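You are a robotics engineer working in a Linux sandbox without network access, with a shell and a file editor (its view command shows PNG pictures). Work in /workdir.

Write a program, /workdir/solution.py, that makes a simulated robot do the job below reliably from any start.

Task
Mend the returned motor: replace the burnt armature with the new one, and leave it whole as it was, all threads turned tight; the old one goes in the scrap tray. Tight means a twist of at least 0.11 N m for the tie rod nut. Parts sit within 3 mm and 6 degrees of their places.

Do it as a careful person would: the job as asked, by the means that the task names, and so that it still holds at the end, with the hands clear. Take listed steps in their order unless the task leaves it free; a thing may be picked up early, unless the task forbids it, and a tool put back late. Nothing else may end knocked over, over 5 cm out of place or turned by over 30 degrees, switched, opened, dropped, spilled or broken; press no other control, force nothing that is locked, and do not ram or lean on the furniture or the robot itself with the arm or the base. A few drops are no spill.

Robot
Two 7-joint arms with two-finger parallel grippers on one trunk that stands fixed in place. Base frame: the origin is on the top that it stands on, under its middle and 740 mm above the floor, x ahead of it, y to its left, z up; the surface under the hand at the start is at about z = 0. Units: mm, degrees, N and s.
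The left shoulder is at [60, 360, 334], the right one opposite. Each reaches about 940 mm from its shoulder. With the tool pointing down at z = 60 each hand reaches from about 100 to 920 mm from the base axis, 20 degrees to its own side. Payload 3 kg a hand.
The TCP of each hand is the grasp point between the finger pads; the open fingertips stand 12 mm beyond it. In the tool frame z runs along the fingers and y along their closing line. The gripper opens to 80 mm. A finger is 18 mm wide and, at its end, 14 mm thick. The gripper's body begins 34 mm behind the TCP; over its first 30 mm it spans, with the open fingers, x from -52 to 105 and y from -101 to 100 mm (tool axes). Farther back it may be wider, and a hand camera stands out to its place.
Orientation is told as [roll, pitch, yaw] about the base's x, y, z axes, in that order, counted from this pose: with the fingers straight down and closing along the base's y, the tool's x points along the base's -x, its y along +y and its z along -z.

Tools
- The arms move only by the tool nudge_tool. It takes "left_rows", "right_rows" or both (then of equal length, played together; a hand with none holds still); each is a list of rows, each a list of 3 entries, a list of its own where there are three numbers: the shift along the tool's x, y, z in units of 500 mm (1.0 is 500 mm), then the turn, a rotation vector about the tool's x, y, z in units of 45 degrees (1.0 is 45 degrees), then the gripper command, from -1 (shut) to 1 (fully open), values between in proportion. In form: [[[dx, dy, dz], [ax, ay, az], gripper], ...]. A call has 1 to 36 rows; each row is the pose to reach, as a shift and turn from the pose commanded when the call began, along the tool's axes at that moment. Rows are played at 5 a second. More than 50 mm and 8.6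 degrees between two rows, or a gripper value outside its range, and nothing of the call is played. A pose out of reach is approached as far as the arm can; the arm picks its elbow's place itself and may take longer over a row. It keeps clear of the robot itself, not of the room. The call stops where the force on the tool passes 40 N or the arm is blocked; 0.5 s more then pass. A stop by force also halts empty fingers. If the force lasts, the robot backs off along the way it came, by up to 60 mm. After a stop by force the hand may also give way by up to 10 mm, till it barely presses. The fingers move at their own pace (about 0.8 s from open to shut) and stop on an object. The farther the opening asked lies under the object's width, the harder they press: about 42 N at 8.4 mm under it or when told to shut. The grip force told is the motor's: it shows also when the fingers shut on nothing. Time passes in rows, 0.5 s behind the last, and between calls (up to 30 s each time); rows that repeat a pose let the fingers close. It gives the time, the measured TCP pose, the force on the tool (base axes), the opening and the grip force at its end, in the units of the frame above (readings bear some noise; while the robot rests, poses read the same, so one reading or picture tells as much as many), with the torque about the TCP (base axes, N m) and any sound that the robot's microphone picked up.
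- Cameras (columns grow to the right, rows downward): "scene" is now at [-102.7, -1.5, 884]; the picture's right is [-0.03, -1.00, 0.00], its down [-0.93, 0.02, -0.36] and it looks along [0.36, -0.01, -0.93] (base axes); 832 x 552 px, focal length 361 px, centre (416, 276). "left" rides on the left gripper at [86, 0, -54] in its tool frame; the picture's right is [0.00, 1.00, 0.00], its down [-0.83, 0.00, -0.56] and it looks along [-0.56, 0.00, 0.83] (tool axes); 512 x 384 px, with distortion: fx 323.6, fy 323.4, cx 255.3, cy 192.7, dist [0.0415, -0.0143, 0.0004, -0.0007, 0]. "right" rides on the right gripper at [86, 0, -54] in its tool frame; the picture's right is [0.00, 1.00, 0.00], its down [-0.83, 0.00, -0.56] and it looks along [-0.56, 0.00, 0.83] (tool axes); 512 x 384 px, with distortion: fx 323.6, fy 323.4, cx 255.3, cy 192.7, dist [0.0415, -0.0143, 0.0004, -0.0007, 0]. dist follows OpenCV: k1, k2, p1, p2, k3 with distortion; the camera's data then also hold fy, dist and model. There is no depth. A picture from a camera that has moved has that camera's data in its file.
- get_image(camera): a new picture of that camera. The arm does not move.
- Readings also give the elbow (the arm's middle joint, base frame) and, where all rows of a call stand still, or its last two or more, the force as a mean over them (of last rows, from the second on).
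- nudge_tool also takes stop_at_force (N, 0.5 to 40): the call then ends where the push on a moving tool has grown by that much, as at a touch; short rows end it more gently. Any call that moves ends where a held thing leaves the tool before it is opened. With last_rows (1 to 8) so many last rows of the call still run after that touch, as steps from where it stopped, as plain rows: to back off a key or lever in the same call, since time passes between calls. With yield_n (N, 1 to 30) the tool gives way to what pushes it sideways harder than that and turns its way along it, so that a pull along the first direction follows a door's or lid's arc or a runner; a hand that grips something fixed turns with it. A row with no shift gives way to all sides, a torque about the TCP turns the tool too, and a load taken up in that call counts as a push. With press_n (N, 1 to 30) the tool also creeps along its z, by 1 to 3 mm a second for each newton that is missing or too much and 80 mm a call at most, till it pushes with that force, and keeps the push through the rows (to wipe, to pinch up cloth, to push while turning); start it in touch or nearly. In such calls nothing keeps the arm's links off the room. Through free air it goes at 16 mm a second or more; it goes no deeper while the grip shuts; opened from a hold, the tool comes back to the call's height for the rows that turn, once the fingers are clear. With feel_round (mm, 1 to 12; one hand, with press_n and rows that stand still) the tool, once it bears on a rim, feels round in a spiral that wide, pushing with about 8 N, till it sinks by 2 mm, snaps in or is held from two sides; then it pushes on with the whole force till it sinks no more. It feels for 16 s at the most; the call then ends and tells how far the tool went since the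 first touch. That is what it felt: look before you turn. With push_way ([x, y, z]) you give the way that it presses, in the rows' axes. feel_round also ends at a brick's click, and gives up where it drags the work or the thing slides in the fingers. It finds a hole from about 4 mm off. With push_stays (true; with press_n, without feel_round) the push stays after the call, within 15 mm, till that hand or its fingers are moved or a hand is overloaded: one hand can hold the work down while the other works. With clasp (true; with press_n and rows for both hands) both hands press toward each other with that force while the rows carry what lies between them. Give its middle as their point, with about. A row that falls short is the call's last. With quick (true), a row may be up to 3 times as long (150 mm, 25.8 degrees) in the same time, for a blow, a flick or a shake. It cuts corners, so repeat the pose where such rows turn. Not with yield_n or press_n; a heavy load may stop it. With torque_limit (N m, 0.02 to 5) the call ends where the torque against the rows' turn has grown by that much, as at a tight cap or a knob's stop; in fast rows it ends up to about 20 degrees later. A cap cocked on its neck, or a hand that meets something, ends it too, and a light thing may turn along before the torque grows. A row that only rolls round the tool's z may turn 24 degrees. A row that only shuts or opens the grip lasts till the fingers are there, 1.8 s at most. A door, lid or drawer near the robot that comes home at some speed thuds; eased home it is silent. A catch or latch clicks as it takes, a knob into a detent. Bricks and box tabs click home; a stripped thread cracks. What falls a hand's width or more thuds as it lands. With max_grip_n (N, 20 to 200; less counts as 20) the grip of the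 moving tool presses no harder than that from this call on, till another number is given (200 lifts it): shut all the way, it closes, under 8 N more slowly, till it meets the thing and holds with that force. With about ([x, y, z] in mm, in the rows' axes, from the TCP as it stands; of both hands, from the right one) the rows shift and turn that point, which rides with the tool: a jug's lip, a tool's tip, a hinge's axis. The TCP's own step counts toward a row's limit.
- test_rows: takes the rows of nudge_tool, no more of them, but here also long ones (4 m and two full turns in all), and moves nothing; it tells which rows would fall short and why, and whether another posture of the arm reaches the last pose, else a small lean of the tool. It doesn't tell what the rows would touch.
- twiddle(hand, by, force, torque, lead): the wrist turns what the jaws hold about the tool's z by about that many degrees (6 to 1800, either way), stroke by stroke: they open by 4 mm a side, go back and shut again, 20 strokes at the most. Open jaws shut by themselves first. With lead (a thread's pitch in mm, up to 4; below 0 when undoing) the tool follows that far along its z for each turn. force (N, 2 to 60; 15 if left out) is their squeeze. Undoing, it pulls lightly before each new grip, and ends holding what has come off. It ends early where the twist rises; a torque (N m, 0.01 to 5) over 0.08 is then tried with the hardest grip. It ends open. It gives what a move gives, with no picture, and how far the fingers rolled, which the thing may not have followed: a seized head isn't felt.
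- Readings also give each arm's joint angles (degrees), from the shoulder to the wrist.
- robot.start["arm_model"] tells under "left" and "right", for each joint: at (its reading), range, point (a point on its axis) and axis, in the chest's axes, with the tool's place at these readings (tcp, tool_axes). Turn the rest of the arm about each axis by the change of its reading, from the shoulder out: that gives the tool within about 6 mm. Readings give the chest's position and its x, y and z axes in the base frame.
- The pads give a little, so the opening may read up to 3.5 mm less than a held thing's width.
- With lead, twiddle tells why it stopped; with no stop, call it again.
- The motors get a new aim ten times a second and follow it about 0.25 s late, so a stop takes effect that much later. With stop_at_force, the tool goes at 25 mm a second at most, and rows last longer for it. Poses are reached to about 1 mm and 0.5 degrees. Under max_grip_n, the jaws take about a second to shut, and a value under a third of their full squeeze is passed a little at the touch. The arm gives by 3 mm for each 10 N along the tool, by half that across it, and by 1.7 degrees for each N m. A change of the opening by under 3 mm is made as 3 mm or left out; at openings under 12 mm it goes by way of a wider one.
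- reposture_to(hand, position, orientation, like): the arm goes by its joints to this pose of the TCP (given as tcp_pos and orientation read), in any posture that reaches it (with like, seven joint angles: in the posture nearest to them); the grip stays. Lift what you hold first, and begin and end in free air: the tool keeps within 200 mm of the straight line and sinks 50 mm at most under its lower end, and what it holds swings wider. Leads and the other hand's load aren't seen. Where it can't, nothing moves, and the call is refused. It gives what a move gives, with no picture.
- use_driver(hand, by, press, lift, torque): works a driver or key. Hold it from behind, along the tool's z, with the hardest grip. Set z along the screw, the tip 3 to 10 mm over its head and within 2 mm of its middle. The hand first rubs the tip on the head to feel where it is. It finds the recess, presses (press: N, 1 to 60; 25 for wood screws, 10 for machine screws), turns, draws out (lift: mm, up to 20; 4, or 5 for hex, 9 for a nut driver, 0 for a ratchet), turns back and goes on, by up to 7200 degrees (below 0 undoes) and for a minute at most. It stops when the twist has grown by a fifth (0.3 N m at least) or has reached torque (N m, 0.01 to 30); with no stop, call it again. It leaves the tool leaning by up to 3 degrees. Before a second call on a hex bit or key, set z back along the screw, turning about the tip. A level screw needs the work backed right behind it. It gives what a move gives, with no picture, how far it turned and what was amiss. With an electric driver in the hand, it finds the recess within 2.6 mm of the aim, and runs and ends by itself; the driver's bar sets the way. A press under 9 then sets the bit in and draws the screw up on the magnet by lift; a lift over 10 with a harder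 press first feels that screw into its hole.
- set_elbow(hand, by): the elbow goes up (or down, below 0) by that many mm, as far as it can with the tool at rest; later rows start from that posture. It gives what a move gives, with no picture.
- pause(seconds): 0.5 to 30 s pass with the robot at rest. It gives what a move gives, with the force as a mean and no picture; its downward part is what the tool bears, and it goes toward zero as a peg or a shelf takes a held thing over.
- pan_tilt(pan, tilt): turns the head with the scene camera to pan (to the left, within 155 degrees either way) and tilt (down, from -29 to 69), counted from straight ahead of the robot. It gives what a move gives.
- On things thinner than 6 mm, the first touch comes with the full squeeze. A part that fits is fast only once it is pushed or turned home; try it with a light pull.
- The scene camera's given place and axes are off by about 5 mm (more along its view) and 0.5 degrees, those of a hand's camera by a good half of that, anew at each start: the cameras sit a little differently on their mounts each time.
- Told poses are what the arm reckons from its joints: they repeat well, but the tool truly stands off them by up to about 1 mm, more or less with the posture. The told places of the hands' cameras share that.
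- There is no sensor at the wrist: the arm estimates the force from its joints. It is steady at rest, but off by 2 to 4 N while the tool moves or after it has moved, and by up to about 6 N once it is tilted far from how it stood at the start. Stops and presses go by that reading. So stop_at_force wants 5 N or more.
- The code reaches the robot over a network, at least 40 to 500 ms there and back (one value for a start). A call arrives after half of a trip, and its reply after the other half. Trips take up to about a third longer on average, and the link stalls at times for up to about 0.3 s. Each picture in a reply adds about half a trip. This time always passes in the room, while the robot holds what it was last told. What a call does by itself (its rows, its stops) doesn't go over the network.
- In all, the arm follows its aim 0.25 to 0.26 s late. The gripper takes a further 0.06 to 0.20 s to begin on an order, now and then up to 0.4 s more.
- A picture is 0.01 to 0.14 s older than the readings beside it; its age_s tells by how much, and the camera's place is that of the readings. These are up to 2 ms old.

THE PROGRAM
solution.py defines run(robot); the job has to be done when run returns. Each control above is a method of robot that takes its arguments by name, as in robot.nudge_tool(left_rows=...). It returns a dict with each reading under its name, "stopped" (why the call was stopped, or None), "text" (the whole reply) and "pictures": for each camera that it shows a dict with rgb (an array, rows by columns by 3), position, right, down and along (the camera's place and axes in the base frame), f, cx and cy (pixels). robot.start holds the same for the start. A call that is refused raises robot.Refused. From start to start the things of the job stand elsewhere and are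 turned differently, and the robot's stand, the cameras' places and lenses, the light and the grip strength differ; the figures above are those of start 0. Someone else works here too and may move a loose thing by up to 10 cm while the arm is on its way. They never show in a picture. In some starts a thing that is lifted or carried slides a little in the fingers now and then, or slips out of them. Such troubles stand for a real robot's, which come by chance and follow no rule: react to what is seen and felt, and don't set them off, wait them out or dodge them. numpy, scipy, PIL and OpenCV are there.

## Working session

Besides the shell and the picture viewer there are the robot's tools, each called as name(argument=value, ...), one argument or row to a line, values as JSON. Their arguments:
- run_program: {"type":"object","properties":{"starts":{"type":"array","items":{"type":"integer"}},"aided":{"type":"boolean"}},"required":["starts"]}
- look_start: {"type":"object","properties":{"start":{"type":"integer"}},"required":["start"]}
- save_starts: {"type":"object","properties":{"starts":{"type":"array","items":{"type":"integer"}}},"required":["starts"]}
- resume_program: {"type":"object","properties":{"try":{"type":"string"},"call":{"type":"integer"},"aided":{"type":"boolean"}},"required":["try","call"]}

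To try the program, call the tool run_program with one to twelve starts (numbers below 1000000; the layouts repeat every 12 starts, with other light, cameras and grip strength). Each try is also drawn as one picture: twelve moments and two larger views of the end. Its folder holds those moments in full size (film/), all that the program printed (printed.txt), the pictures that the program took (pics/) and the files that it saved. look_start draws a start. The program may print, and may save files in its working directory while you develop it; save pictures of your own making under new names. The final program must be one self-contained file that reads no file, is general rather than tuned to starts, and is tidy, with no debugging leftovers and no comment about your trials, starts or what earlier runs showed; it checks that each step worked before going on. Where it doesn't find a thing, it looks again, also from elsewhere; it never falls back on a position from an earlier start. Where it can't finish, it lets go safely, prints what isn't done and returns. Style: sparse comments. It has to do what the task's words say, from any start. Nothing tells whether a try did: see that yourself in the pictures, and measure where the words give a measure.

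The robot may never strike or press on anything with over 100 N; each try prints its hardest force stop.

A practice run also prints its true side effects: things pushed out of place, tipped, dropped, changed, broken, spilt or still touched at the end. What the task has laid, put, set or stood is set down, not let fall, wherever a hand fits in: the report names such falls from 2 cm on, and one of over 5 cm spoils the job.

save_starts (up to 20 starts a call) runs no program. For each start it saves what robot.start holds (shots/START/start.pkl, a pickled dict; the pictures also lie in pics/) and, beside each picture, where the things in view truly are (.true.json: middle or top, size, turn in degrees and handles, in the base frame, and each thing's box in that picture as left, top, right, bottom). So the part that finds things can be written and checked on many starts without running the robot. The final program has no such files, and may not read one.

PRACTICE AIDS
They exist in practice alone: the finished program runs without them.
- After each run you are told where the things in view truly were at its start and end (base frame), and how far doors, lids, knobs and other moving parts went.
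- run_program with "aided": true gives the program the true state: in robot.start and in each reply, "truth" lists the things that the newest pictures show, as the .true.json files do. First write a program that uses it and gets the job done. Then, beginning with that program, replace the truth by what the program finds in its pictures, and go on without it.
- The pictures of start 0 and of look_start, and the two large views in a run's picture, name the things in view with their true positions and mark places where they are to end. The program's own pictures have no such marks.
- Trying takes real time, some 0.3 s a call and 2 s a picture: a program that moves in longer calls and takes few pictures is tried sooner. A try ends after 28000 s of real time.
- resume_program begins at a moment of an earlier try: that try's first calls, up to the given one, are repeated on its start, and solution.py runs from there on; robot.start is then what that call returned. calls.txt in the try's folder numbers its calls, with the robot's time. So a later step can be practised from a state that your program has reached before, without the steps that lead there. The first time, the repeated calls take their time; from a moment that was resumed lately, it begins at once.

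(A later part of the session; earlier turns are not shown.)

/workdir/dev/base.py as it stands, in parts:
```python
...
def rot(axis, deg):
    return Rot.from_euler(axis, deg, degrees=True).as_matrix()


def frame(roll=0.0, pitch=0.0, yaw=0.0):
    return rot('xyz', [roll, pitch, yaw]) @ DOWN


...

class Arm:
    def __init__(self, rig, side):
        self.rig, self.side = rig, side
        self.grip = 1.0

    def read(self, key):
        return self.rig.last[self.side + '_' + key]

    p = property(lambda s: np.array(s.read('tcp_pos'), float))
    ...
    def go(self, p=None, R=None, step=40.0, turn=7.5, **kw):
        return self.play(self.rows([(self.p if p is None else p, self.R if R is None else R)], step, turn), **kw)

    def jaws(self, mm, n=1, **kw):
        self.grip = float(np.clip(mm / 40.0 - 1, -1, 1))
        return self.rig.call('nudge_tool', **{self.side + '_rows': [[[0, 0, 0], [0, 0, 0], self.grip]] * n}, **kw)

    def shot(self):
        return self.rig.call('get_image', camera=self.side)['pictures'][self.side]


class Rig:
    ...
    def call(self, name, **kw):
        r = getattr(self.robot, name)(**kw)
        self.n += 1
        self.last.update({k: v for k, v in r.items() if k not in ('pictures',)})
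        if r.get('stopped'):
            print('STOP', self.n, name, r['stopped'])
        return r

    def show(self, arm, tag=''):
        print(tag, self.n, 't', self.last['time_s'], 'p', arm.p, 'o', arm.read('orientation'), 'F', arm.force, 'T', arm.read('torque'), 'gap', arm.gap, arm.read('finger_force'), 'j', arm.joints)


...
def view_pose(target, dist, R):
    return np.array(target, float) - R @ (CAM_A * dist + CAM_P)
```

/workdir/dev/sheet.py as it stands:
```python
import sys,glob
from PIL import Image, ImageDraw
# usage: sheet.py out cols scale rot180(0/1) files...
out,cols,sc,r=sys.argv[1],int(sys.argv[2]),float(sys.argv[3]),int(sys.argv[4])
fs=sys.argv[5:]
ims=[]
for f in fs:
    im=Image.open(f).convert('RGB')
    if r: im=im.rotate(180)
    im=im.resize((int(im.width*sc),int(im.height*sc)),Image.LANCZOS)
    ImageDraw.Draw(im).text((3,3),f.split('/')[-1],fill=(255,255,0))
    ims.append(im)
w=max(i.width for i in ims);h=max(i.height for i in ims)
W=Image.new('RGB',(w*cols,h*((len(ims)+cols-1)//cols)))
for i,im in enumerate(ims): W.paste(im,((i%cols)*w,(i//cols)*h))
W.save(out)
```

View /workdir/pics/a.png

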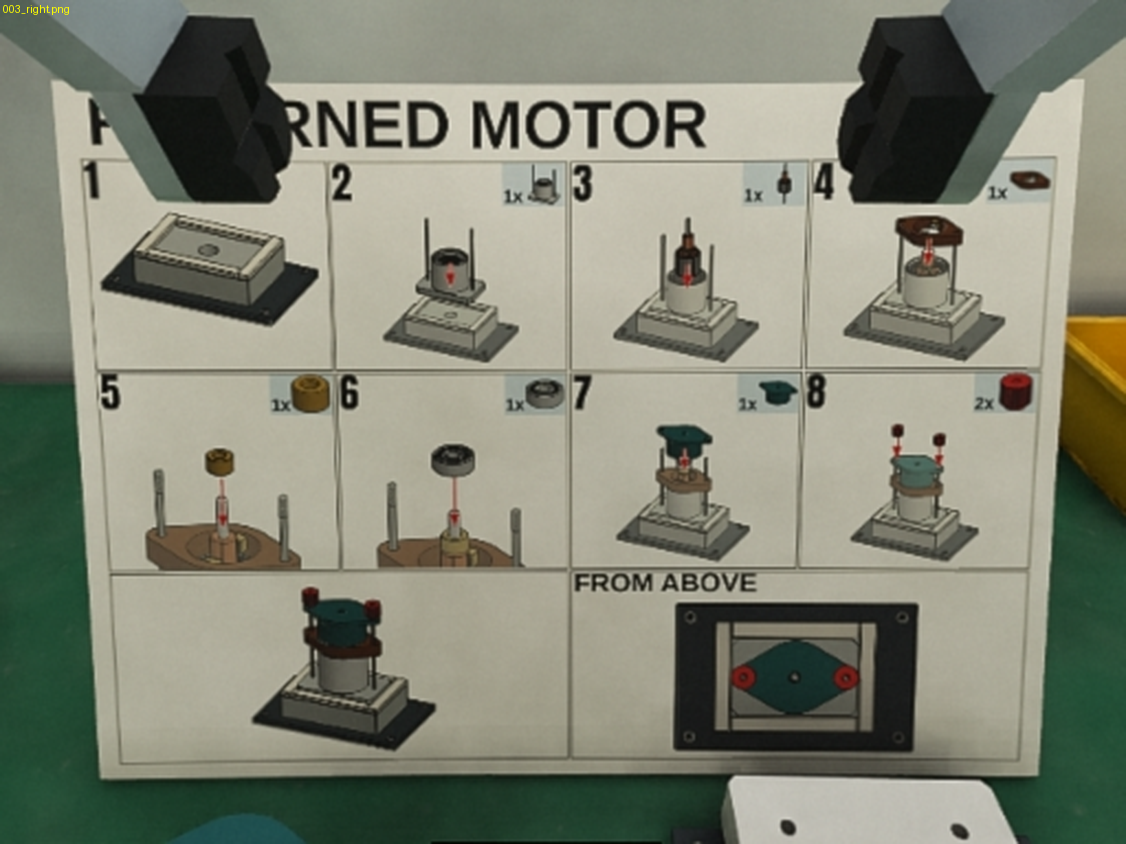

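View /workdir/pics/b.png

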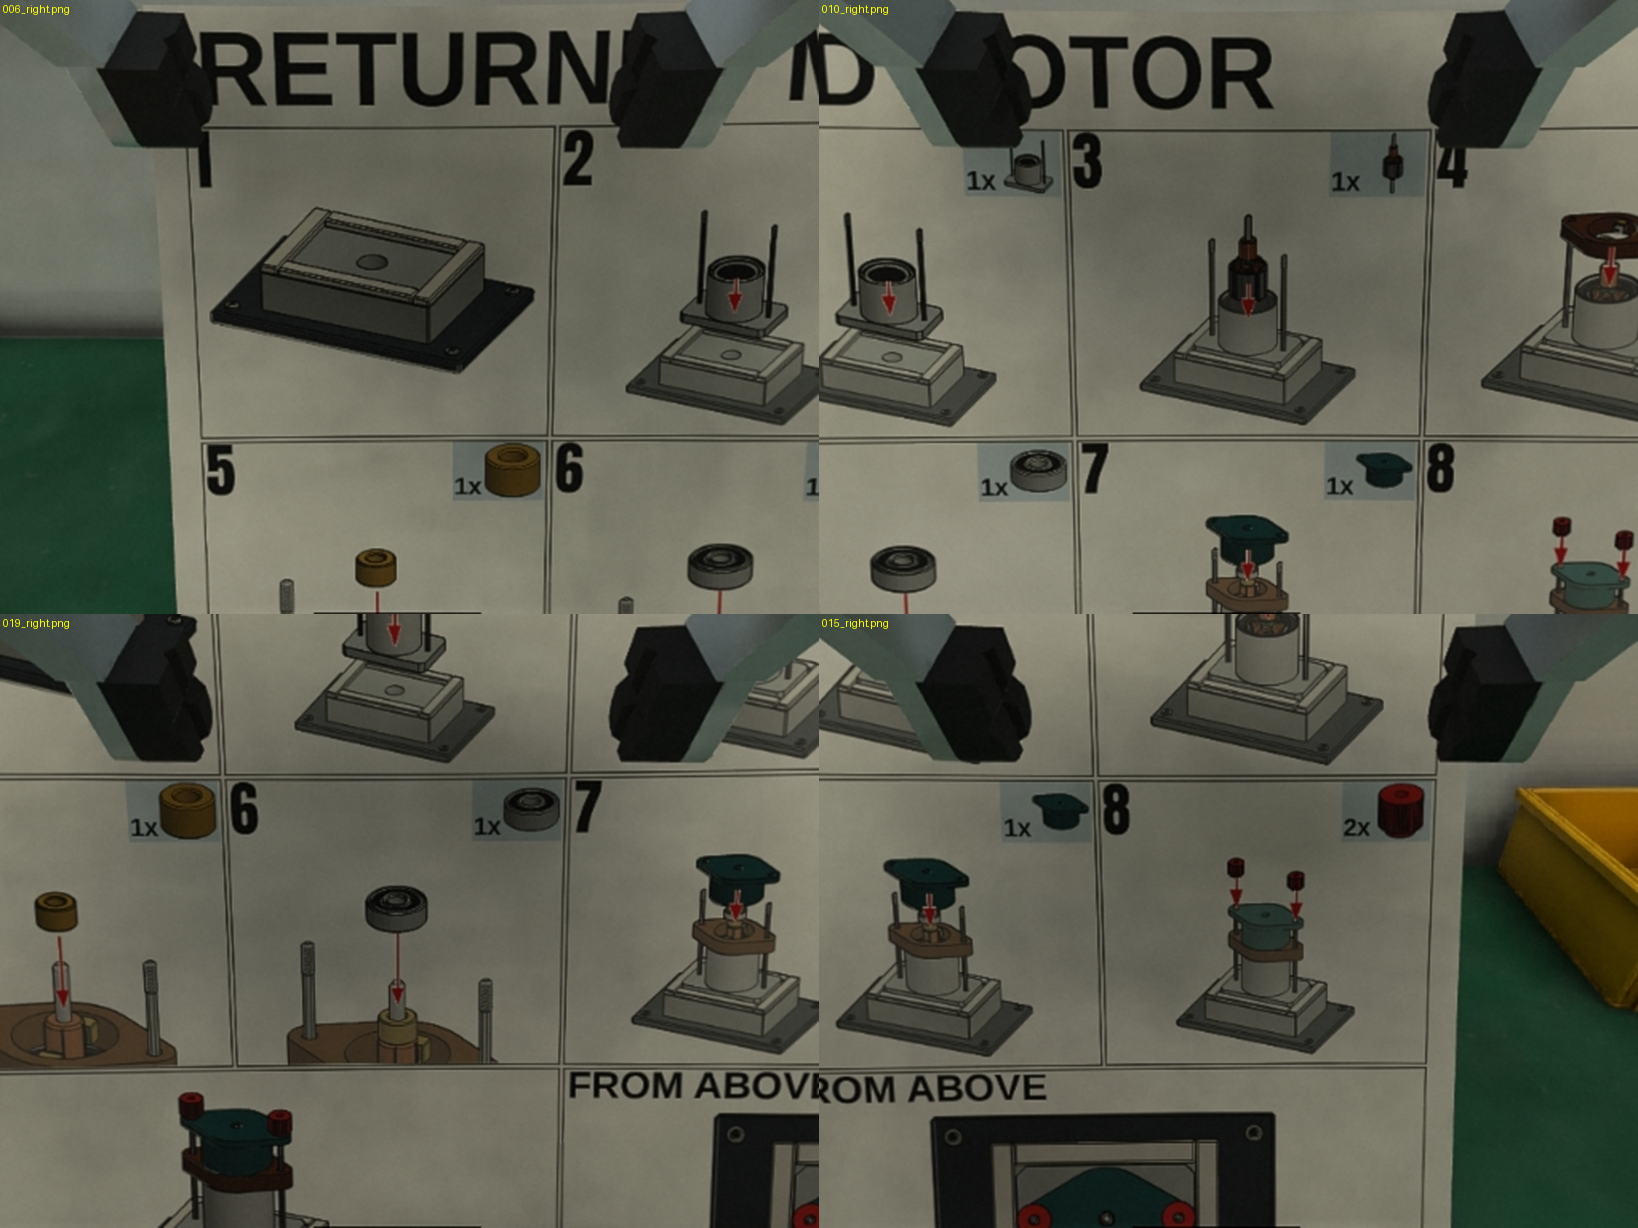

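```bash
cd /workdir
cat > /tmp/main.py <<'EOF'

def run(robot):
    g = Rig(robot)
    a = g.right
    a.go([300, -90, 380], frame())
    m = np.array([210, 0, 95.])
    for R, d, t in [(frame(0, 0, 0), 190, m), (frame(0, 34, 0), 170, m), (frame(0, 0, 45), 190, m), (frame(0, 0, 90), 190, m), (frame(0, -25, 90), 170, m),(frame(0, -25, 50), 170, m),
                    (frame(0, 0, 90), 250, m), (frame(0, 20, 90), 220, [262, -190, 30]),(frame(0, 0, 90), 200, [262, -190, 30]),
                    (frame(0, 20, 0), 220, [262, -190, 30]), (frame(0, 34, 0), 200, [131, -195, 15]), (frame(0, 34, 0), 150, [131, -195, 15])]:
        a.go(view_pose(t, d, R), R); g.show(a); r = g.call('get_image', camera='right')
    print(r['truth'])
EOF
cat dev/base.py /tmp/main.py > solution.py
```

```text
(no output)
```

run_program(
  starts=[0],
  aided=true,
)

```text
start 0: the program ran to its end; ended at 28 s after 25 calls; force stops 0; side effects: none; picture: runs/004_start0/film.png
truly, at the start (base frame, mm): motor housing middle [210.0, 0.0, 76.0], turned -90.0 degrees; new armature middle [131.0, -195.0, 15.0], turned -110.0 degrees; brush ring middle [210.0, 0.0, 82.0], turned -90.0 degrees; end shield middle [210.0, 0.0, 101.0], turned -90.0 degrees; tie rod nut middle [210.0, 31.0, 122.0], turned -90.0 degrees; tie rod nut middle [210.0, -31.0, 122.0], turned -90.0 degrees; scrap tray top [304.0, 300.0, 4.0], turned -63.0 degrees; returned motor leaflet middle [400.0, -90.0, 133.0], turned -89.0 degrees; parts bin middle [545.0, 520.0, 35.0], turned -90.0 degrees; scrap tray middle [304.0, 300.0, 15.0], turned -63.0 degrees
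truly, at the end (base frame, mm): motor housing middle [210.0, 0.0, 76.0], turned -90.0 degrees; new armature middle [131.0, -195.0, 15.0], turned -110.0 degrees; brush ring middle [210.0, 0.0, 82.0], turned -90.0 degrees; end shield middle [210.0, 0.0, 101.0], turned -90.0 degrees; tie rod nut middle [210.0, 31.0, 122.0], turned -90.0 degrees; tie rod nut middle [210.0, -31.0, 122.0], turned -90.0 degrees; scrap tray top [304.0, 300.0, 4.0], turned -63.0 degrees; returned motor leaflet middle [400.0, -90.0, 133.0], turned -89.0 degrees; parts bin middle [545.0, 520.0, 35.0], turned -90.0 degrees; scrap tray middle [304.0, 300.0, 15.0], turned -63.0 degrees
 80.0 0.2 j [ 86.4 -19.  -14.  173.   59.4   3.1 -76.7]
 12 t 14.6 p [180.8 -34.9 169.2] o [0.2, -24.7, 49.4] F [ 1.1 -0.6  2. ] T [-0.1, 0.17, 0.0] gap 80.0 0.1 j [ 38.4 -20.2  54.4 174.   56.8  -0.6 -12.6]
 14 t 17.1 p [209.6 -54.6 247.8] o [-0.2, 0.2, 90.4] F [-0.1 -1.5  2.2] T [0.05, 0.08, -0.04] gap 80.0 0.1 j [ 31.2 -36.1  35.1 161.1  24.9  52.5 -45.4]
 16 t 19.0 p [ 261.2 -180.8  163. ] o [0.0, 19.7, 90.0] F [-2.3 -2.1  1.7] T [0.26, -0.16, 0.2] gap 80.0 0.0 j [ 14.7 -27.8  39.5 169.2   5.9  48.3 -45.9]
 18 t 21.4 p [ 261.7 -211.   144.7] o [0.1, 3.5, 89.8] F [-2.1 -0.9  1.9] T [-0.06, -0.22, 0.23] gap 80.0 0.1 j [ -17.6  -91.1   85.8  173.8   82.4   90.9 -101.3]
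 20 t 23.9 p [ 266.1 -199.1  154.2] o [3.3, 12.4, 42.2] F [-1.1 -2.2  0.9] T [0.07, -0.22, -0.09] gap 80.0 0.1 j [-30.4 -83.1  81.1 164.7  71.   95.2 -57.1]
 22 t 26.3 p [ 171.2 -195.1  122.9] o [0.0, 34.3, 0.0] F [-1.4 -2.   1.5] T [0.05, -0.29, -0.02] gap 80.0 0.0 j [-29.4 -77.8  86.2 167.6  73.5 111.7 -17.8]
 24 t 28.1 p [ 171.9 -195.3   71.9] o [0.1, 34.0, 0.2] F [-1.  -2.3  2.3] T [0.08, -0.3, -0.28] gap 80.0 0.1 j [-34.1 -64.8  96.8 167.   79.6  96.2 -18. ]
[{'name': 'motor housing', 'centre': [210.0, 0.0, 76.0], 'size': [76.0, 48.0, 92.0], 'yaw': -90.0, 'tilt': 0, 'foot_top_z': [30.0, 122.0]}, {'name': 'new armature', 'centre': [131.0, -195.0, 15.0], 'size': [30.0, 30.0, 100.0], 'yaw': -110.0, 'tilt': 90, 'foot_top_z': [0.0, 30.0]}, {'name': 'brush ring', 'centre': [210.0, 0.0, 82.0], 'size': [74.0, 44.0, 12.0], 'yaw': -90.0, 'tilt': 0, 'foot_top_z': [76.0, 88.0]}, {'name': 'end shield', 'centre': [210.0, 0.0, 101.0], 'size': [74.0, 45.0, 27.0], 'yaw': -90.0, 'tilt': 0, 'foot_top_z': [88.0, 115.0]}, {'name': 'tie rod nut', 'centre': [210.0, 31.0, 122.0], 'size': [15.0, 14.0, 14.0], 'yaw': -90.0, 'tilt': 0, 'foot_top_z': [115.0, 129.0]}, {'name': 'tie rod nut', 'centre': [210.0, -31.0, 122.0], 'size': [15.0, 14.0, 14.0], 'yaw': -90.0, 'tilt': 0, 'foot_top_z': [115.0, 129.0]}, {'name': 'scrap tray', 'top': [304.0, 300.0, 4.0], 'size': [158.0, 108.0], 'yaw': -63.0}, {'name': 'returned motor leaflet', 'centre': [400.0, -90.0, 133.0], 'size': [420.0, 193.0, 265.0], 'yaw': -89.0, 'tilt': 0, 'foot_top_z': [0.0, 265.0]}, {'name': 'parts bin', 'centre': [545.0, 520.0, 35.0], 'size': [140.0, 160.0, 70.0], 'yaw': -90.0, 'tilt': 0, 'foot_top_z': [0.0, 70.0]}, {'name': 'scrap tray', 'centre': [304.0, 300.0, 15.0], 'size': [170.0, 120.0, 30.0], 'yaw': -63.0, 'tilt': 0, 'foot_top_z':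 [0.0, 30.0]}]
```

```bash
cd /workdir; P=runs/004_start0/pics; head -6 runs/004_start0/printed.txt | cut -c1-200; F=($(ls $P/*right.png | tail -12)); python3 dev/sheet.py pics/a.png 3 1.1 1 ${F[@]:0:6};  python3 dev/sheet.py pics/b.png 3 1.1 1 ${F[@]:6:6}
```

```text
 2 t 4.1 p [189.4   0.5 197.8] o [-0.2, 0.0, 0.0] F [-1.3 -1.7  1.2] T [0.15, -0.28, 0.13] gap 80.0 0.1 j [ 38.3 -17.8  34.3 157.4  15.8  38.8  58.8]
 4 t 6.0 p [ 2.495e+02 -1.000e-01  1.726e+02] o [0.5, 34.1, 0.4] F [-3.9 -2.5  2.9] T [0.01, -0.4, -0.19] gap 80.0 0.1 j [ 32.7   3.6  19.3 140.1  29.   62.   32.4]
 6 t 8.5 p [195.1 -14.5 198.3] o [-0.2, -0.2, 45.1] F [-0.9 -1.7 -0.2] T [0.24, -0.1, 0.05] gap 80.0 0.2 j [ 42.4 -19.5  28.7 159.7  14.5  38.3  13.1]
 8 t 10.7 p [210.6 -20.8 197.3] o [0.3, 0.0, 89.9] F [-1.  -1.8  2.9] T [-0.05, -0.11, 0.0] gap 80.0 0.0 j [ 48.2 -18.1  19.4 159.8  10.   37.9 -31.2]
 10 t 12.5 p [210.5 -46.  170. ] o [-0.3, -25.0, 90.3] F [-2.2  0.1  3.6] T [-0.38, -0.12, -0.12] gap 80.0 0.2 j [ 86.4 -19.  -14.  173.   59.4   3.1 -76.7]
 12 t 14.6 p [180.8 -34.9 169.2] o [0.2, -24.7, 49.4] F [ 1.1 -0.6  2. ] T [-0.1, 0.17, 0.0] gap 80.0 0.1 j [ 38.4 -20.2  54.4 174.   56.8  -0.6 -12.6]
```

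View /workdir/pics/a.png

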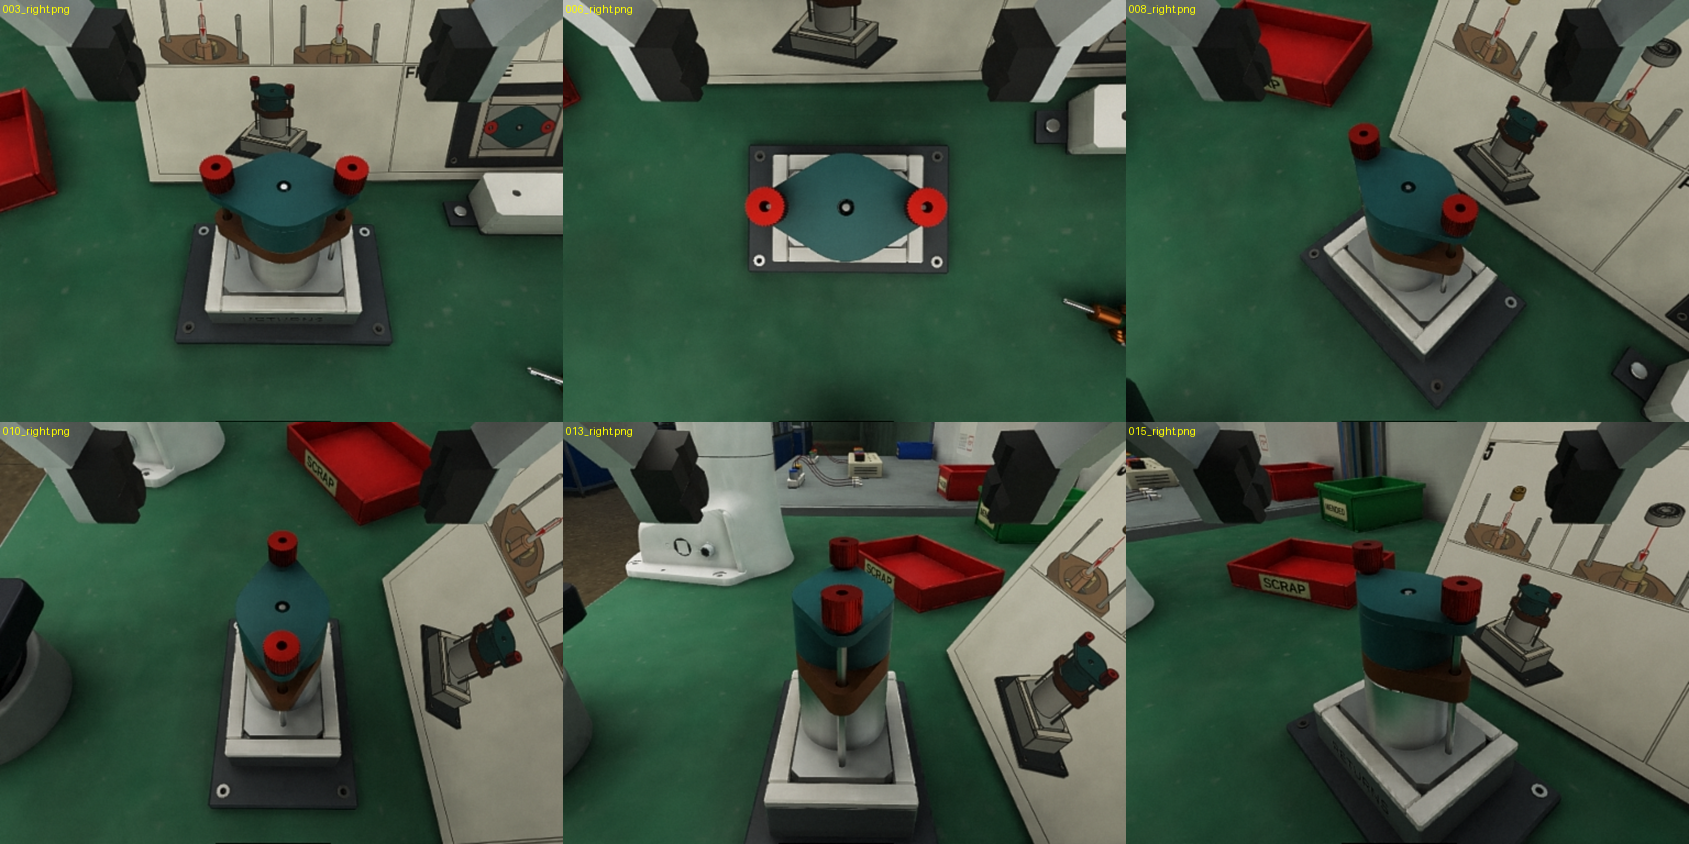

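View /workdir/pics/b.png

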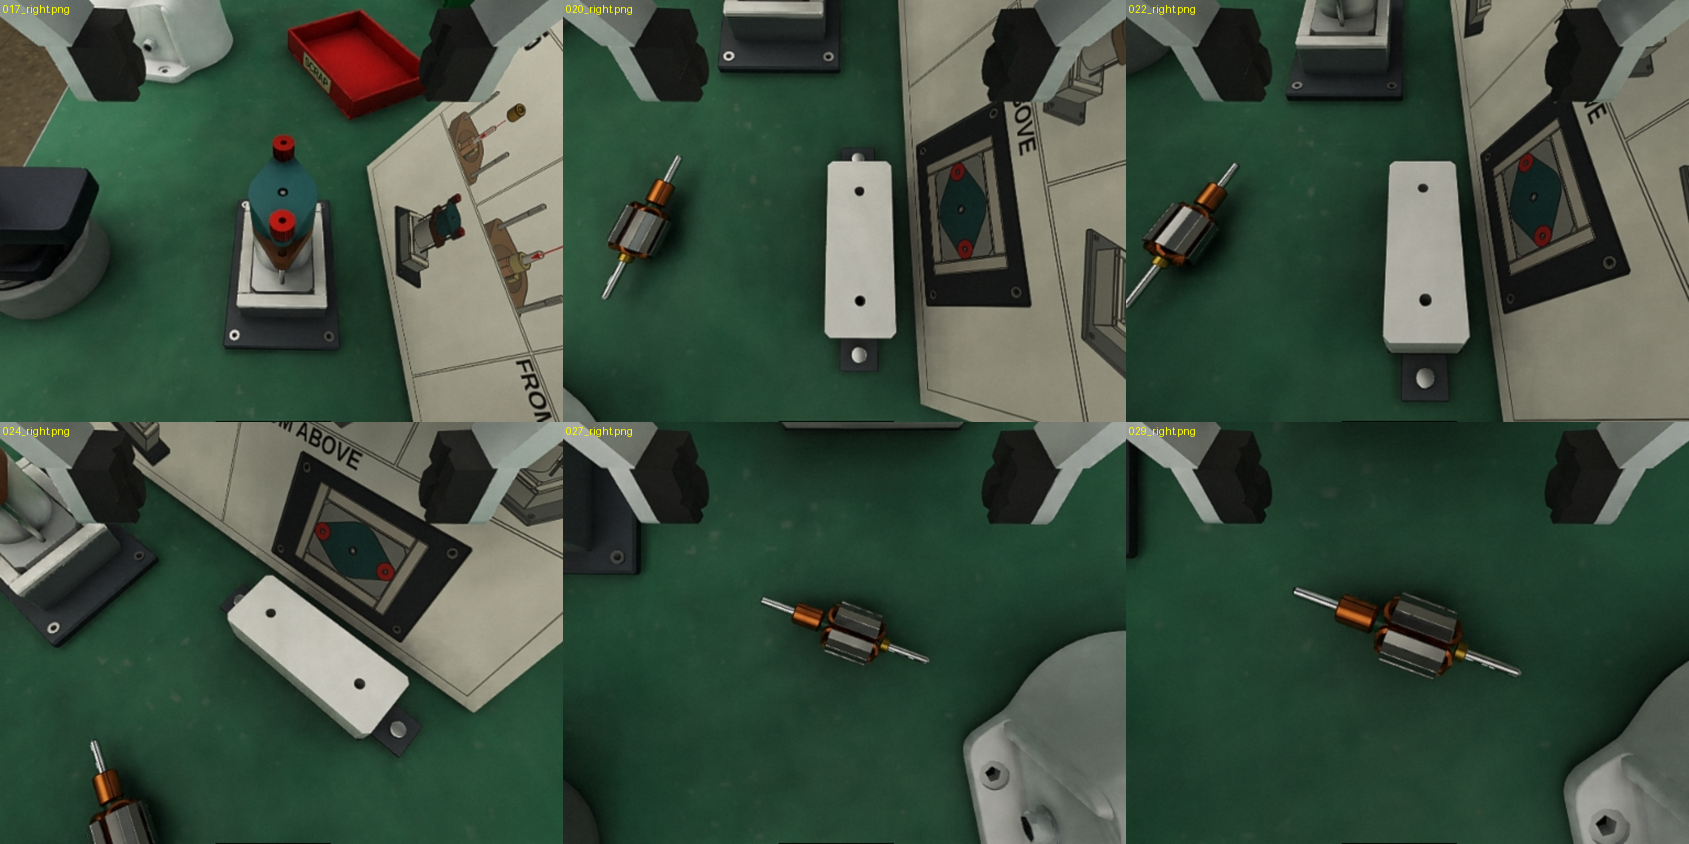

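```bash
cd /workdir
cat > /tmp/main.py <<'EOF'

def run(robot):
    np.set_printoptions(suppress=True, precision=2, linewidth=200)
    g = Rig(robot)
    a, b = g.left, g.right
    b.go([330, -520, 380], frame()); g.show(b)
    a.go([250, -100, 330], frame(0, 0, -45)); g.show(a)
    tgt = np.array([210, -119, 170.]); R = frame(0, 0, -45)
    a.go(tgt, R); g.show(a, 'first')
    g.call('pause', seconds=1); g.show(a, 'pause')
    for i in range(4):
        a.go(tgt, R); g.show(a, 'corr')
    for d in [0.2, 0.2, 0.2, 0.2, 0.2, -0.2, -0.2, -0.2, -0.2, -0.2, 0, 0]:
        g.call('nudge_tool', left_rows=[[[d / 500, 0, 0], [0, 0, 0], 1]]); g.show(a, 'step %.1f' % d)
    for d in [20, -20, 20, -20]:
        g.call('nudge_tool', left_rows=[[[0, 0, -d / 500], [0, 0, 0], 1]]); g.show(a, 'z %.1f' % d)
    for i in range(3):
        a.go(tgt, R); g.show(a, 'corr')
    a.jaws(30); g.show(a); a.shot()
    a.go([210, -119, 130], R, step=10); a.go([210, -119, 130], R); g.show(a); a.shot()
    r = g.call('twiddle', hand='left', by=-720, force=30, lead=-0.7); print(r['text']); g.show(a)
    r = g.call('get_image', camera='left'); print([t for t in r['truth'] if 'nut' in t['name']])
EOF
cat dev/base.py /tmp/main.py > solution.py
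```

```text
(no output)
```

run_program(
  starts=[1],
  aided=true,
)

```text
start 1: the program ran to its end; ended at 93 s after 34 calls; force stops 0; side effects: none; picture: runs/005_start1/film.png
truly, at the start (base frame, mm): motor housing middle [210.0, -150.0, 76.0], turned -90.0 degrees; new armature middle [317.0, -256.0, 15.0], turned 134.0 degrees; brush ring middle [210.0, -150.0, 82.0], turned -90.0 degrees; end shield middle [210.0, -150.0, 101.0], turned -90.0 degrees; tie rod nut middle [210.0, -119.0, 122.0], turned -90.0 degrees; tie rod nut middle [210.0, -181.0, 122.0], turned -90.0 degrees; scrap tray top [251.0, 192.0, 4.0], turned -104.0 degrees; returned motor leaflet middle [504.0, -189.0, 133.0], turned -86.0 degrees; parts bin middle [545.0, -670.0, 35.0], turned -90.0 degrees; scrap tray middle [251.0, 192.0, 15.0], turned -104.0 degrees
truly, at the end (base frame, mm): motor housing middle [210.0, -150.0, 76.0], turned -90.0 degrees; new armature middle [317.0, -256.0, 15.0], turned 134.0 degrees; brush ring middle [210.0, -150.0, 82.0], turned -90.0 degrees; end shield middle [210.0, -150.0, 102.0], turned -90.0 degrees; tie rod nut middle [210.0, -119.0, 123.0], turned -89.0 degrees; scrap tray top [251.0, 192.0, 4.0], turned -104.0 degrees; returned motor leaflet middle [504.0, -189.0, 133.0], turned -86.0 degrees; scrap tray middle [251.0, 192.0, 15.0], turned -104.0 degrees; parts bin middle [545.0, -670.0, 35.0], turned -90.0 degrees
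5.0] F [-1.2  0.4  0.7] T [-0.04, 0.07, -0.02] gap 79.9 0.0 j [ 51.3   7.5  21.1 136.8  -5.2  36.3  31.5]
z 20.0 23 t 24.4 p [ 209.3 -118.6  190.1] o [0.3, -0.3, -45.0] F [-1.1  0.1 -0.2] T [0.0, -0.08, -0.18] gap 79.9 0.1 j [ 51.    4.8  21.6 136.4  -3.4  39.1  30.2]
z -20.0 24 t 25.3 p [ 210.  -118.7  170.3] o [0.3, -0.2, -45.0] F [0.2 0.4 0.8] T [0.02, 0.16, 0.0] gap 79.9 0.0 j [ 51.1   7.4  21.3 136.8  -5.1  36.3  31.4]
corr 25 t 26.2 p [ 209.9 -119.5  170.3] o [-0.4, -0.1, -45.0] F [-0.2  0.7 -0.4] T [0.02, 0.15, -0.05] gap 79.9 0.1 j [ 50.8   7.4  21.5 136.8  -4.   36.1  30.4]
corr 26 t 27.1 p [ 209.9 -118.5  169.1] o [0.0, 0.2, -45.0] F [ 0.1 -0.4  0.4] T [0.07, 0.08, -0.06] gap 79.9 0.2 j [ 50.9   7.6  21.4 136.7  -4.5  36.5  30.8]
corr 27 t 28.0 p [ 210.1 -118.6  170.5] o [0.3, -0.3, -45.0] F [-0.6  0.2 -0.2] T [-0.01, 0.06, -0.05] gap 79.9 0.0 j [ 51.1   7.3  21.3 136.9  -5.1  36.3  31.4]
 28 t 29.5 p [ 210.  -118.5  170.3] o [0.3, -0.3, -45.0] F [-0.4  0.2  0. ] T [0.0, 0.09, -0.04] gap 30.3 0.1 j [ 51.1   7.4  21.3 136.9  -5.1  36.3  31.4]
 31 t 32.4 p [ 210.6 -119.7  130.2] o [0.0, 0.2, -45.0] F [-0.9 -0.1  0.5] T [-0.01, 0.03, -0.04] gap 30.3 0.0 j [ 51.6  13.2  20.2 136.8  -8.6  31.3  33.7]
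time_s: 92.4
left_tcp_pos: [211.3, -120.6, 131.5]
left_orientation: [0.1, 0.3, -44.7]
left_wrist_force: [-0.8, 0.1, 0.5]
left_mean force: [-1.06, 0.15, 0.28]
left_torque: [-0.02, 0.08, -0.14]
left_finger_gap: 24.1
left_finger_force: 0.1
left_joint angles: [46.8, 13.6, 24.8, 136.4, -10.7, 32.0, 35.3]
left_elbow: [136.1, 229.0, 624.1]
right_tcp_pos: [329.7, -520.2, 379.6]
right_orientation: [-0.1, 0.1, 0.0]
right_wrist_force: [-0.3, 0.1, -0.6]
right_mean force: [-0.29, 0.06, -0.54]
right_torque: [-0.13, 0.04, 0.08]
right_finger_gap: 79.9
right_finger_force: 0.0
right_joint angles: [-15.4, -46.4, -12.4, 151.3, -9.5, 74.6, -21.5]
right_elbow: [-112.2, -331.2, 610.2]
chest position: [0.0, 0.0, 334.1]
chest axes: [[1.0, 0.0, 0.0], [0.0, 1.0, 0.0], [0.0, 0.0, 1.0]]
head pan, tilt: [-14.2, 58.3]
fingers rolled: -720.0
strokes: 5
 33 t 92.4 p [ 211.3 -120.6  131.5] o [0.1, 0.3, -44.7] F [-0.8  0.1  0.5] T [-0.02, 0.08, -0.14] gap 24.1 0.1 j [ 46.8  13.6  24.8 136.4 -10.7  32.   35.3]
[{'name': 'tie rod nut', 'centre': [210.0, -119.0, 123.0], 'size': [15.0, 14.0, 14.0], 'yaw': -89.0, 'tilt': 0, 'foot_top_z': [116.0, 130.0]}, {'name': 'tie rod nut', 'centre': [210.0, -181.0, 122.0], 'size': [15.0, 14.0, 14.0], 'yaw': -90.0, 'tilt': 0, 'foot_top_z': [115.0, 129.0]}]
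```

```bash
cd /workdir; cat $(ls -d runs/* | tail -1)/printed.txt | cut -c1-330
```

```text
 1 t 1.7 p [ 329.6 -519.9  379.9] o [0.0, -0.1, 0.0] F [ 0.3  0.  -0.9] T [-0.14, 0.05, 0.08] gap 79.9 0.1 j [-15.3 -46.5 -12.5 151.3  -9.3  74.6 -21.5]
 2 t 3.8 p [249.8 -99.7 329.5] o [0.0, 0.0, -45.4] F [0.  0.6 0.2] T [0.02, 0.12, -0.1] gap 79.9 0.1 j [ 49.6  -8.7  17.4 128.5   2.9  59.8  20. ]
first 3 t 5.5 p [ 210.  -119.4  170.2] o [0.1, 0.3, -44.6] F [ 0.1 -0.3  0.6] T [0.03, 0.12, -0.09] gap 79.9 0.1 j [ 51.4   7.6  21.  136.4  -4.5  36.8  31.2]
pause 4 t 7.1 p [ 210.3 -119.3  170.7] o [0.0, 0.2, -44.6] F [ 0.2 -0.3  0.4] T [0.03, 0.15, -0.08] gap 79.9 0.0 j [ 51.4   7.5  21.  136.5  -4.4  36.8  31.1]
corr 5 t 8.0 p [ 210.4 -119.7  170.3] o [-0.1, -0.4, -45.0] F [-0.3 -0.6  0.9] T [0.1, 0.08, -0.09] gap 79.9 0.1 j [ 51.4   7.4  21.  136.8  -4.6  36.   30.9]
corr 6 t 8.9 p [ 209.4 -118.1  169.8] o [0.0, 0.2, -45.0] F [ 0.2 -0.2  0.1] T [0.13, 0.12, -0.1] gap 79.9 0.0 j [ 51.4   7.4  21.  136.8  -4.3  36.6  30.7]
corr 7 t 9.9 p [ 210.2 -119.3  169.8] o [0.0, 0.2, -45.0] F [0.  0.3 0.1] T [0.02, 0.12, -0.09] gap 79.9 0.1 j [ 51.3   7.6  21.  136.5  -4.4  36.6  30.8]
corr 8 t 10.8 p [ 210.1 -118.4  170. ] o [0.3, -0.3, -45.0] F [-0.1 -0.7  0. ] T [0.16, 0.04, -0.11] gap 79.9 0.0 j [ 51.5   7.4  20.9 136.9  -5.1  36.2  31.3]
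step 0.2 9 t 11.7 p [ 210.  -118.3  169.9] o [0.3, -0.2, -45.0] F [-0.1 -0.4 -0.1] T [0.14, 0.04, -0.11] gap 79.9 0.1 j [ 51.5   7.4  20.9 136.9  -5.   36.2  31.3]
step 0.2 10 t 12.6 p [ 210.  -118.3  169.9] o [0.3, -0.2, -45.0] F [-0.1 -0.6 -0.1] T [0.15, 0.05, -0.11] gap 79.9 0.1 j [ 51.5   7.4  20.9 136.9  -5.   36.2  31.3]
step 0.2 11 t 13.5 p [ 210.  -118.3  169.9] o [0.3, -0.2, -45.0] F [-0.2 -0.5  0. ] T [0.15, 0.04, -0.12] gap 79.9 0.0 j [ 51.5   7.4  20.9 136.9  -5.   36.2  31.3]
step 0.2 12 t 14.4 p [ 209.  -118.   169.8] o [0.3, -0.3, -45.0] F [ 0.1 -0.8 -0.4] T [0.19, 0.06, -0.09] gap 79.9 0.0 j [ 51.5   7.3  21.  137.   -5.   36.2  31.4]
step 0.2 13 t 15.3 p [ 209.  -118.   169.8] o [0.3, -0.2, -45.0] F [-0.1 -0.7 -0.1] T [0.2, 0.06, -0.09] gap 79.9 0.0 j [ 51.5   7.3  21.  137.   -5.   36.2  31.4]
step -0.2 14 t 16.2 p [ 209.  -117.9  169.8] o [0.3, -0.2, -45.0] F [ 0.  -0.6 -0.2] T [0.18, 0.06, -0.09] gap 79.9 0.0 j [ 51.5   7.3  21.  137.   -5.   36.2  31.4]
step -0.2 15 t 17.1 p [ 209.  -117.9  169.8] o [0.3, -0.2, -45.0] F [ 0.1 -0.6 -0.3] T [0.18, 0.08, -0.1] gap 79.9 0.0 j [ 51.5   7.3  21.  137.   -5.   36.2  31.4]
step -0.2 16 t 18.0 p [ 210.2 -118.4  169.8] o [0.3, -0.2, -45.0] F [-0.4 -0.6 -0.1] T [0.12, 0.03, -0.11] gap 79.9 0.1 j [ 51.5   7.4  20.9 136.9  -5.1  36.2  31.3]
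step -0.2 17 t 18.9 p [ 210.1 -118.4  169.8] o [0.3, -0.2, -45.0] F [-0.4 -0.5 -0.1] T [0.11, 0.04, -0.09] gap 79.9 0.1 j [ 51.5   7.4  20.9 136.9  -5.1  36.2  31.3]
step -0.2 18 t 19.8 p [ 210.1 -118.4  169.8] o [0.3, -0.2, -45.0] F [-0.5 -0.4  0. ] T [0.1, 0.03, -0.11] gap 79.9 0.1 j [ 51.5   7.4  20.9 136.9  -5.1  36.2  31.3]
step 0.0 19 t 20.7 p [ 210.1 -118.4  169.8] o [0.3, -0.2, -45.0] F [-0.6 -0.5  0.1] T [0.11, 0.02, -0.09] gap 79.9 0.0 j [ 51.5   7.4  20.9 136.9  -5.1  36.2  31.3]
step 0.0 20 t 21.6 p [ 210.1 -118.4  169.8] o [0.3, -0.2, -45.0] F [-0.6 -0.6 -0.1] T [0.11, 0.02, -0.1] gap 79.9 0.0 j [ 51.5   7.4  20.9 136.9  -5.1  36.2  31.3]
z 20.0 21 t 22.5 p [ 209.7 -118.1  189.8] o [0.3, -0.3, -45.0] F [-2.6  0.1 -1.9] T [0.01, -0.17, -0.12] gap 79.9 0.1 j [ 51.2   4.7  21.4 136.5  -3.3  39.   30.1]
z -20.0 22 t 23.5 p [ 209.7 -119.1  169.5] o [0.3, -0.2, -45.0] F [-1.2  0.4  0.7] T [-0.04, 0.07, -0.02] gap 79.9 0.0 j [ 51.3   7.5  21.1 136.8  -5.2  36.3  31.5]
z 20.0 23 t 24.4 p [ 209.3 -118.6  190.1] o [0.3, -0.3, -45.0] F [-1.1  0.1 -0.2] T [0.0, -0.08, -0.18] gap 79.9 0.1 j [ 51.    4.8  21.6 136.4  -3.4  39.1  30.2]
z -20.0 24 t 25.3 p [ 210.  -118.7  170.3] o [0.3, -0.2, -45.0] F [0.2 0.4 0.8] T [0.02, 0.16, 0.0] gap 79.9 0.0 j [ 51.1   7.4  21.3 136.8  -5.1  36.3  31.4]
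corr 25 t 26.2 p [ 209.9 -119.5  170.3] o [-0.4, -0.1, -45.0] F [-0.2  0.7 -0.4] T [0.02, 0.15, -0.05] gap 79.9 0.1 j [ 50.8   7.4  21.5 136.8  -4.   36.1  30.4]
corr 26 t 27.1 p [ 209.9 -118.5  169.1] o [0.0, 0.2, -45.0] F [ 0.1 -0.4  0.4] T [0.07, 0.08, -0.06] gap 79.9 0.2 j [ 50.9   7.6  21.4 136.7  -4.5  36.5  30.8]
corr 27 t 28.0 p [ 210.1 -118.6  170.5] o [0.3, -0.3, -45.0] F [-0.6  0.2 -0.2] T [-0.01, 0.06, -0.05] gap 79.9 0.0 j [ 51.1   7.3  21.3 136.9  -5.1  36.3  31.4]
 28 t 29.5 p [ 210.  -118.5  170.3] o [0.3, -0.3, -45.0] F [-0.4  0.2  0. ] T [0.0, 0.09, -0.04] gap 30.3 0.1 j [ 51.1   7.4  21.3 136.9  -5.1  36.3  31.4]
 31 t 32.4 p [ 210.6 -119.7  130.2] o [0.0, 0.2, -45.0] F [-0.9 -0.1  0.5] T [-0.01, 0.03, -0.04] gap 30.3 0.0 j [ 51.6  13.2  20.2 136.8  -8.6  31.3  33.7]
time_s: 92.4
left_tcp_pos: [211.3, -120.6, 131.5]
left_orientation: [0.1, 0.3, -44.7]
left_wrist_force: [-0.8, 0.1, 0.5]
left_mean force: [-1.06, 0.15, 0.28]
left_torque: [-0.02, 0.08, -0.14]
left_finger_gap: 24.1
left_finger_force: 0.1
left_joint angles: [46.8, 13.6, 24.8, 136.4, -10.7, 32.0, 35.3]
left_elbow: [136.1, 229.0, 624.1]
right_tcp_pos: [329.7, -520.2, 379.6]
right_orientation: [-0.1, 0.1, 0.0]
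right_wrist_force: [-0.3, 0.1, -0.6]
right_mean force: [-0.29, 0.06, -0.54]
right_torque: [-0.13, 0.04, 0.08]
right_finger_gap: 79.9
right_finger_force: 0.0
right_joint angles: [-15.4, -46.4, -12.4, 151.3, -9.5, 74.6, -21.5]
right_elbow: [-112.2, -331.2, 610.2]
chest position: [0.0, 0.0, 334.1]
chest axes: [[1.0, 0.0, 0.0], [0.0, 1.0, 0.0], [0.0, 0.0, 1.0]]
head pan, tilt: [-14.2, 58.3]
fingers rolled: -720.0
strokes: 5
 33 t 92.4 p [ 211.3 -120.6  131.5] o [0.1, 0.3, -44.7] F [-0.8  0.1  0.5] T [-0.02, 0.08, -0.14] gap 24.1 0.1 j [ 46.8  13.6  24.8 136.4 -10.7  32.   35.3]
[{'name': 'tie rod nut', 'centre': [210.0, -119.0, 123.0], 'size': [15.0, 14.0, 14.0], 'yaw': -89.0, 'tilt': 0, 'foot_top_z': [116.0, 130.0]}, {'name': 'tie rod nut', 'centre': [210.0, -181.0, 122.0], 'size': [15.0, 14.0, 14.0], 'yaw': -90.0, 'tilt': 0, 'foot_top_z': [115.0, 129.0]}]
```

```bash
cd /workdir
python3 - <<'EOF'
s=open('/workdir/dev/base.py').read()
a=s.index('class Arm'); b=s.index('CAM_P =')
new='''LOG = open('log.txt', 'w')
np.set_printoptions(suppress=True, precision=2, linewidth=220)


def log(*a):
    print(*a, file=LOG, flush=True)


class Arm:
    def __init__(self, rig, side):
        self.rig, self.side = rig, side
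        self.grip = 1.0 if self.gap > 78 else (-1.0 if self.read('finger_force') > 8 else self.gap / 40 - 1)
        self.sync()

    def read(self, key):
        return self.rig.last[self.side + '_' + key]

    p = property(lambda s: np.array(s.read('tcp_pos'), float))
    R = property(lambda s: frame(*s.read('orientation')))
    force = property(lambda s: np.array(s.read('wrist_force'), float))
    gap = property(lambda s: s.read('finger_gap'))
    joints = property(lambda s: np.array(s.read('joint angles'), float))

    def sync(self):
        self.cp, self.cR = self.p, self.R

    def rows(self, way, step=40.0, turn=7.5):
        p, R, out = self.cp, self.cR, []
        for q, S in way:
            q = np.array(q, float)
            w = Rot.from_matrix(R.T @ S).as_rotvec()
            n = max(1, int(np.ceil(max(np.linalg.norm(q - p) / step, np.degrees(np.linalg.norm(w)) / turn))))
            for k in range(1, n + 1):
                out.append((p + (q - p) * k / n, R @ Rot.from_rotvec(w * k / n).as_matrix()))
            p, R = q, S
        return out

    def play(self, poses, **kw):
        for i in range(0, len(poses), 36):
            part = poses[i:i + 36]
            p0, R0 = self.cp, self.cR
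            rows = [[(R0.T @ (x[0] - p0) / 500).tolist(),
                     (Rot.from_matrix(R0.T @ x[1]).as_rotvec(degrees=True) / 45).tolist(), x[2] if len(x) > 2 else self.grip]
                    for x in part]
            r = self.rig.call('nudge_tool', **{self.side + '_rows': rows}, **kw)
            self.cp, self.cR = np.array(part[-1][0], float), part[-1][1]
            self.grip = rows[-1][2]
            if r['stopped'] or 'press_n' in kw or 'yield_n' in kw:
                self.sync()
            if r['stopped']:
                break
        return r

    def go(self, p=None, R=None, step=40.0, turn=7.5, **kw):
        return self.play(self.rows([(self.cp if p is None else p, self.cR if R is None else R)], step, turn), **kw)

    def jaws(self, mm, n=1, **kw):
        self.grip = float(np.clip(mm / 40.0 - 1, -1, 1))
        return self.rig.call('nudge_tool', **{self.side + '_rows': [[[0, 0, 0], [0, 0, 0], self.grip]] * n}, **kw)

    def shot(self):
        return self.rig.call('get_image', camera=self.side)['pictures'][self.side]


class Rig:
    def __init__(self, robot):
        self.robot, self.last = robot, dict(robot.start)
        self.left, self.right = Arm(self, 'left'), Arm(self, 'right')
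        self.n = 0

    def call(self, name, **kw):
        r = getattr(self.robot, name)(**kw)
        self.n += 1
        self.last.update({k: v for k, v in r.items() if k not in ('pictures',)})
        if r.get('stopped'):
            log('STOP', self.n, name, r['stopped'])
        extra = {k: v for k, v in r.items() if not k.startswith(('left', 'right', 'chest', 'head', 'time', 'text', 'truth', 'pict', 'stopped'))}
        if extra:
            log('  extra', self.n, extra)
        return r

    def show(self, arm, tag=''):
        log(tag, self.n, 't', self.last['time_s'], 'p', arm.p, 'e', arm.p - arm.cp, 'o', arm.read('orientation'), 'F', arm.force, 'T', arm.read('torque'), 'gap', arm.gap, arm.read('finger_force'), 'j7', arm.joints[6])

    def truth(self, *names):
        for t in self.last.get('truth', []):
            if any(n in t['name'] for n in names):
                log('   ', t['name'], t.get('centre'), t['size'], t['yaw'], t.get('tilt'), t.get('foot_top_z'))


'''
open('/workdir/dev/base.py','w').write(s[:a]+new+s[b:])
EOF
cat > /tmp/main.py <<'EOF'

def run(robot):
    g = Rig(robot)
    a, b = g.left, g.right
    b.go([330, -480, 380], frame())
    a.go([300, -120, 300], frame(0, 0, -90)); a.jaws(30)
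    R = frame(0, -50, 90)
    b.go(view_pose([300, -120, 300], 200, R) + [0, -40, 0], R); g.show(b); b.shot()
    b.go(view_pose([300, -120, 300], 175, R), R); g.show(b); b.shot()
    a.go(None, frame(0, 0, -45)); b.shot()
    a.jaws(80); b.shot()
    a.go(None, frame(0, 0, 0)); b.shot()
    a.go([250, -60, 330], frame(0, 0, -45))
    R = frame(0, -10, 80)
    b.go([240, -400, 260], R); g.show(b); b.shot()
    a.jaws(26)
    n = np.array([210, -119, 130.])
    a.go(n + [0, 0, 40], frame(0, 0, 0))
    a.go(n + [0, 0, 40], frame(0, 0, -90)); g.show(a)
    a.go(n + [0, 0, 40], frame(0, 0, -170)); g.show(a)
    a.go(n, step=10); g.show(a)
    op = 24 / 40 - 1
    for k in range(3):
        p0, R0 = a.cp, a.cR
        a.jaws(0, max_grip_n=25); g.show(a, 'shut')
        a.play([(p0 + [0, 0, 0.7 * 23 * i / 360], rot('z', 23 * i) @ R0) for i in range(1, 13)]); g.show(a, 'turned')
        a.jaws(24)
        p1, R1 = a.cp, a.cR
        a.play([(p1, rot('z', -23 * i) @ R1) for i in range(1, 13)]); g.show(a, 'back')
        b.shot(); g.truth('nut', 'shield')
EOF
cat dev/base.py /tmp/main.py > solution.py
```

```text
(no output)
```

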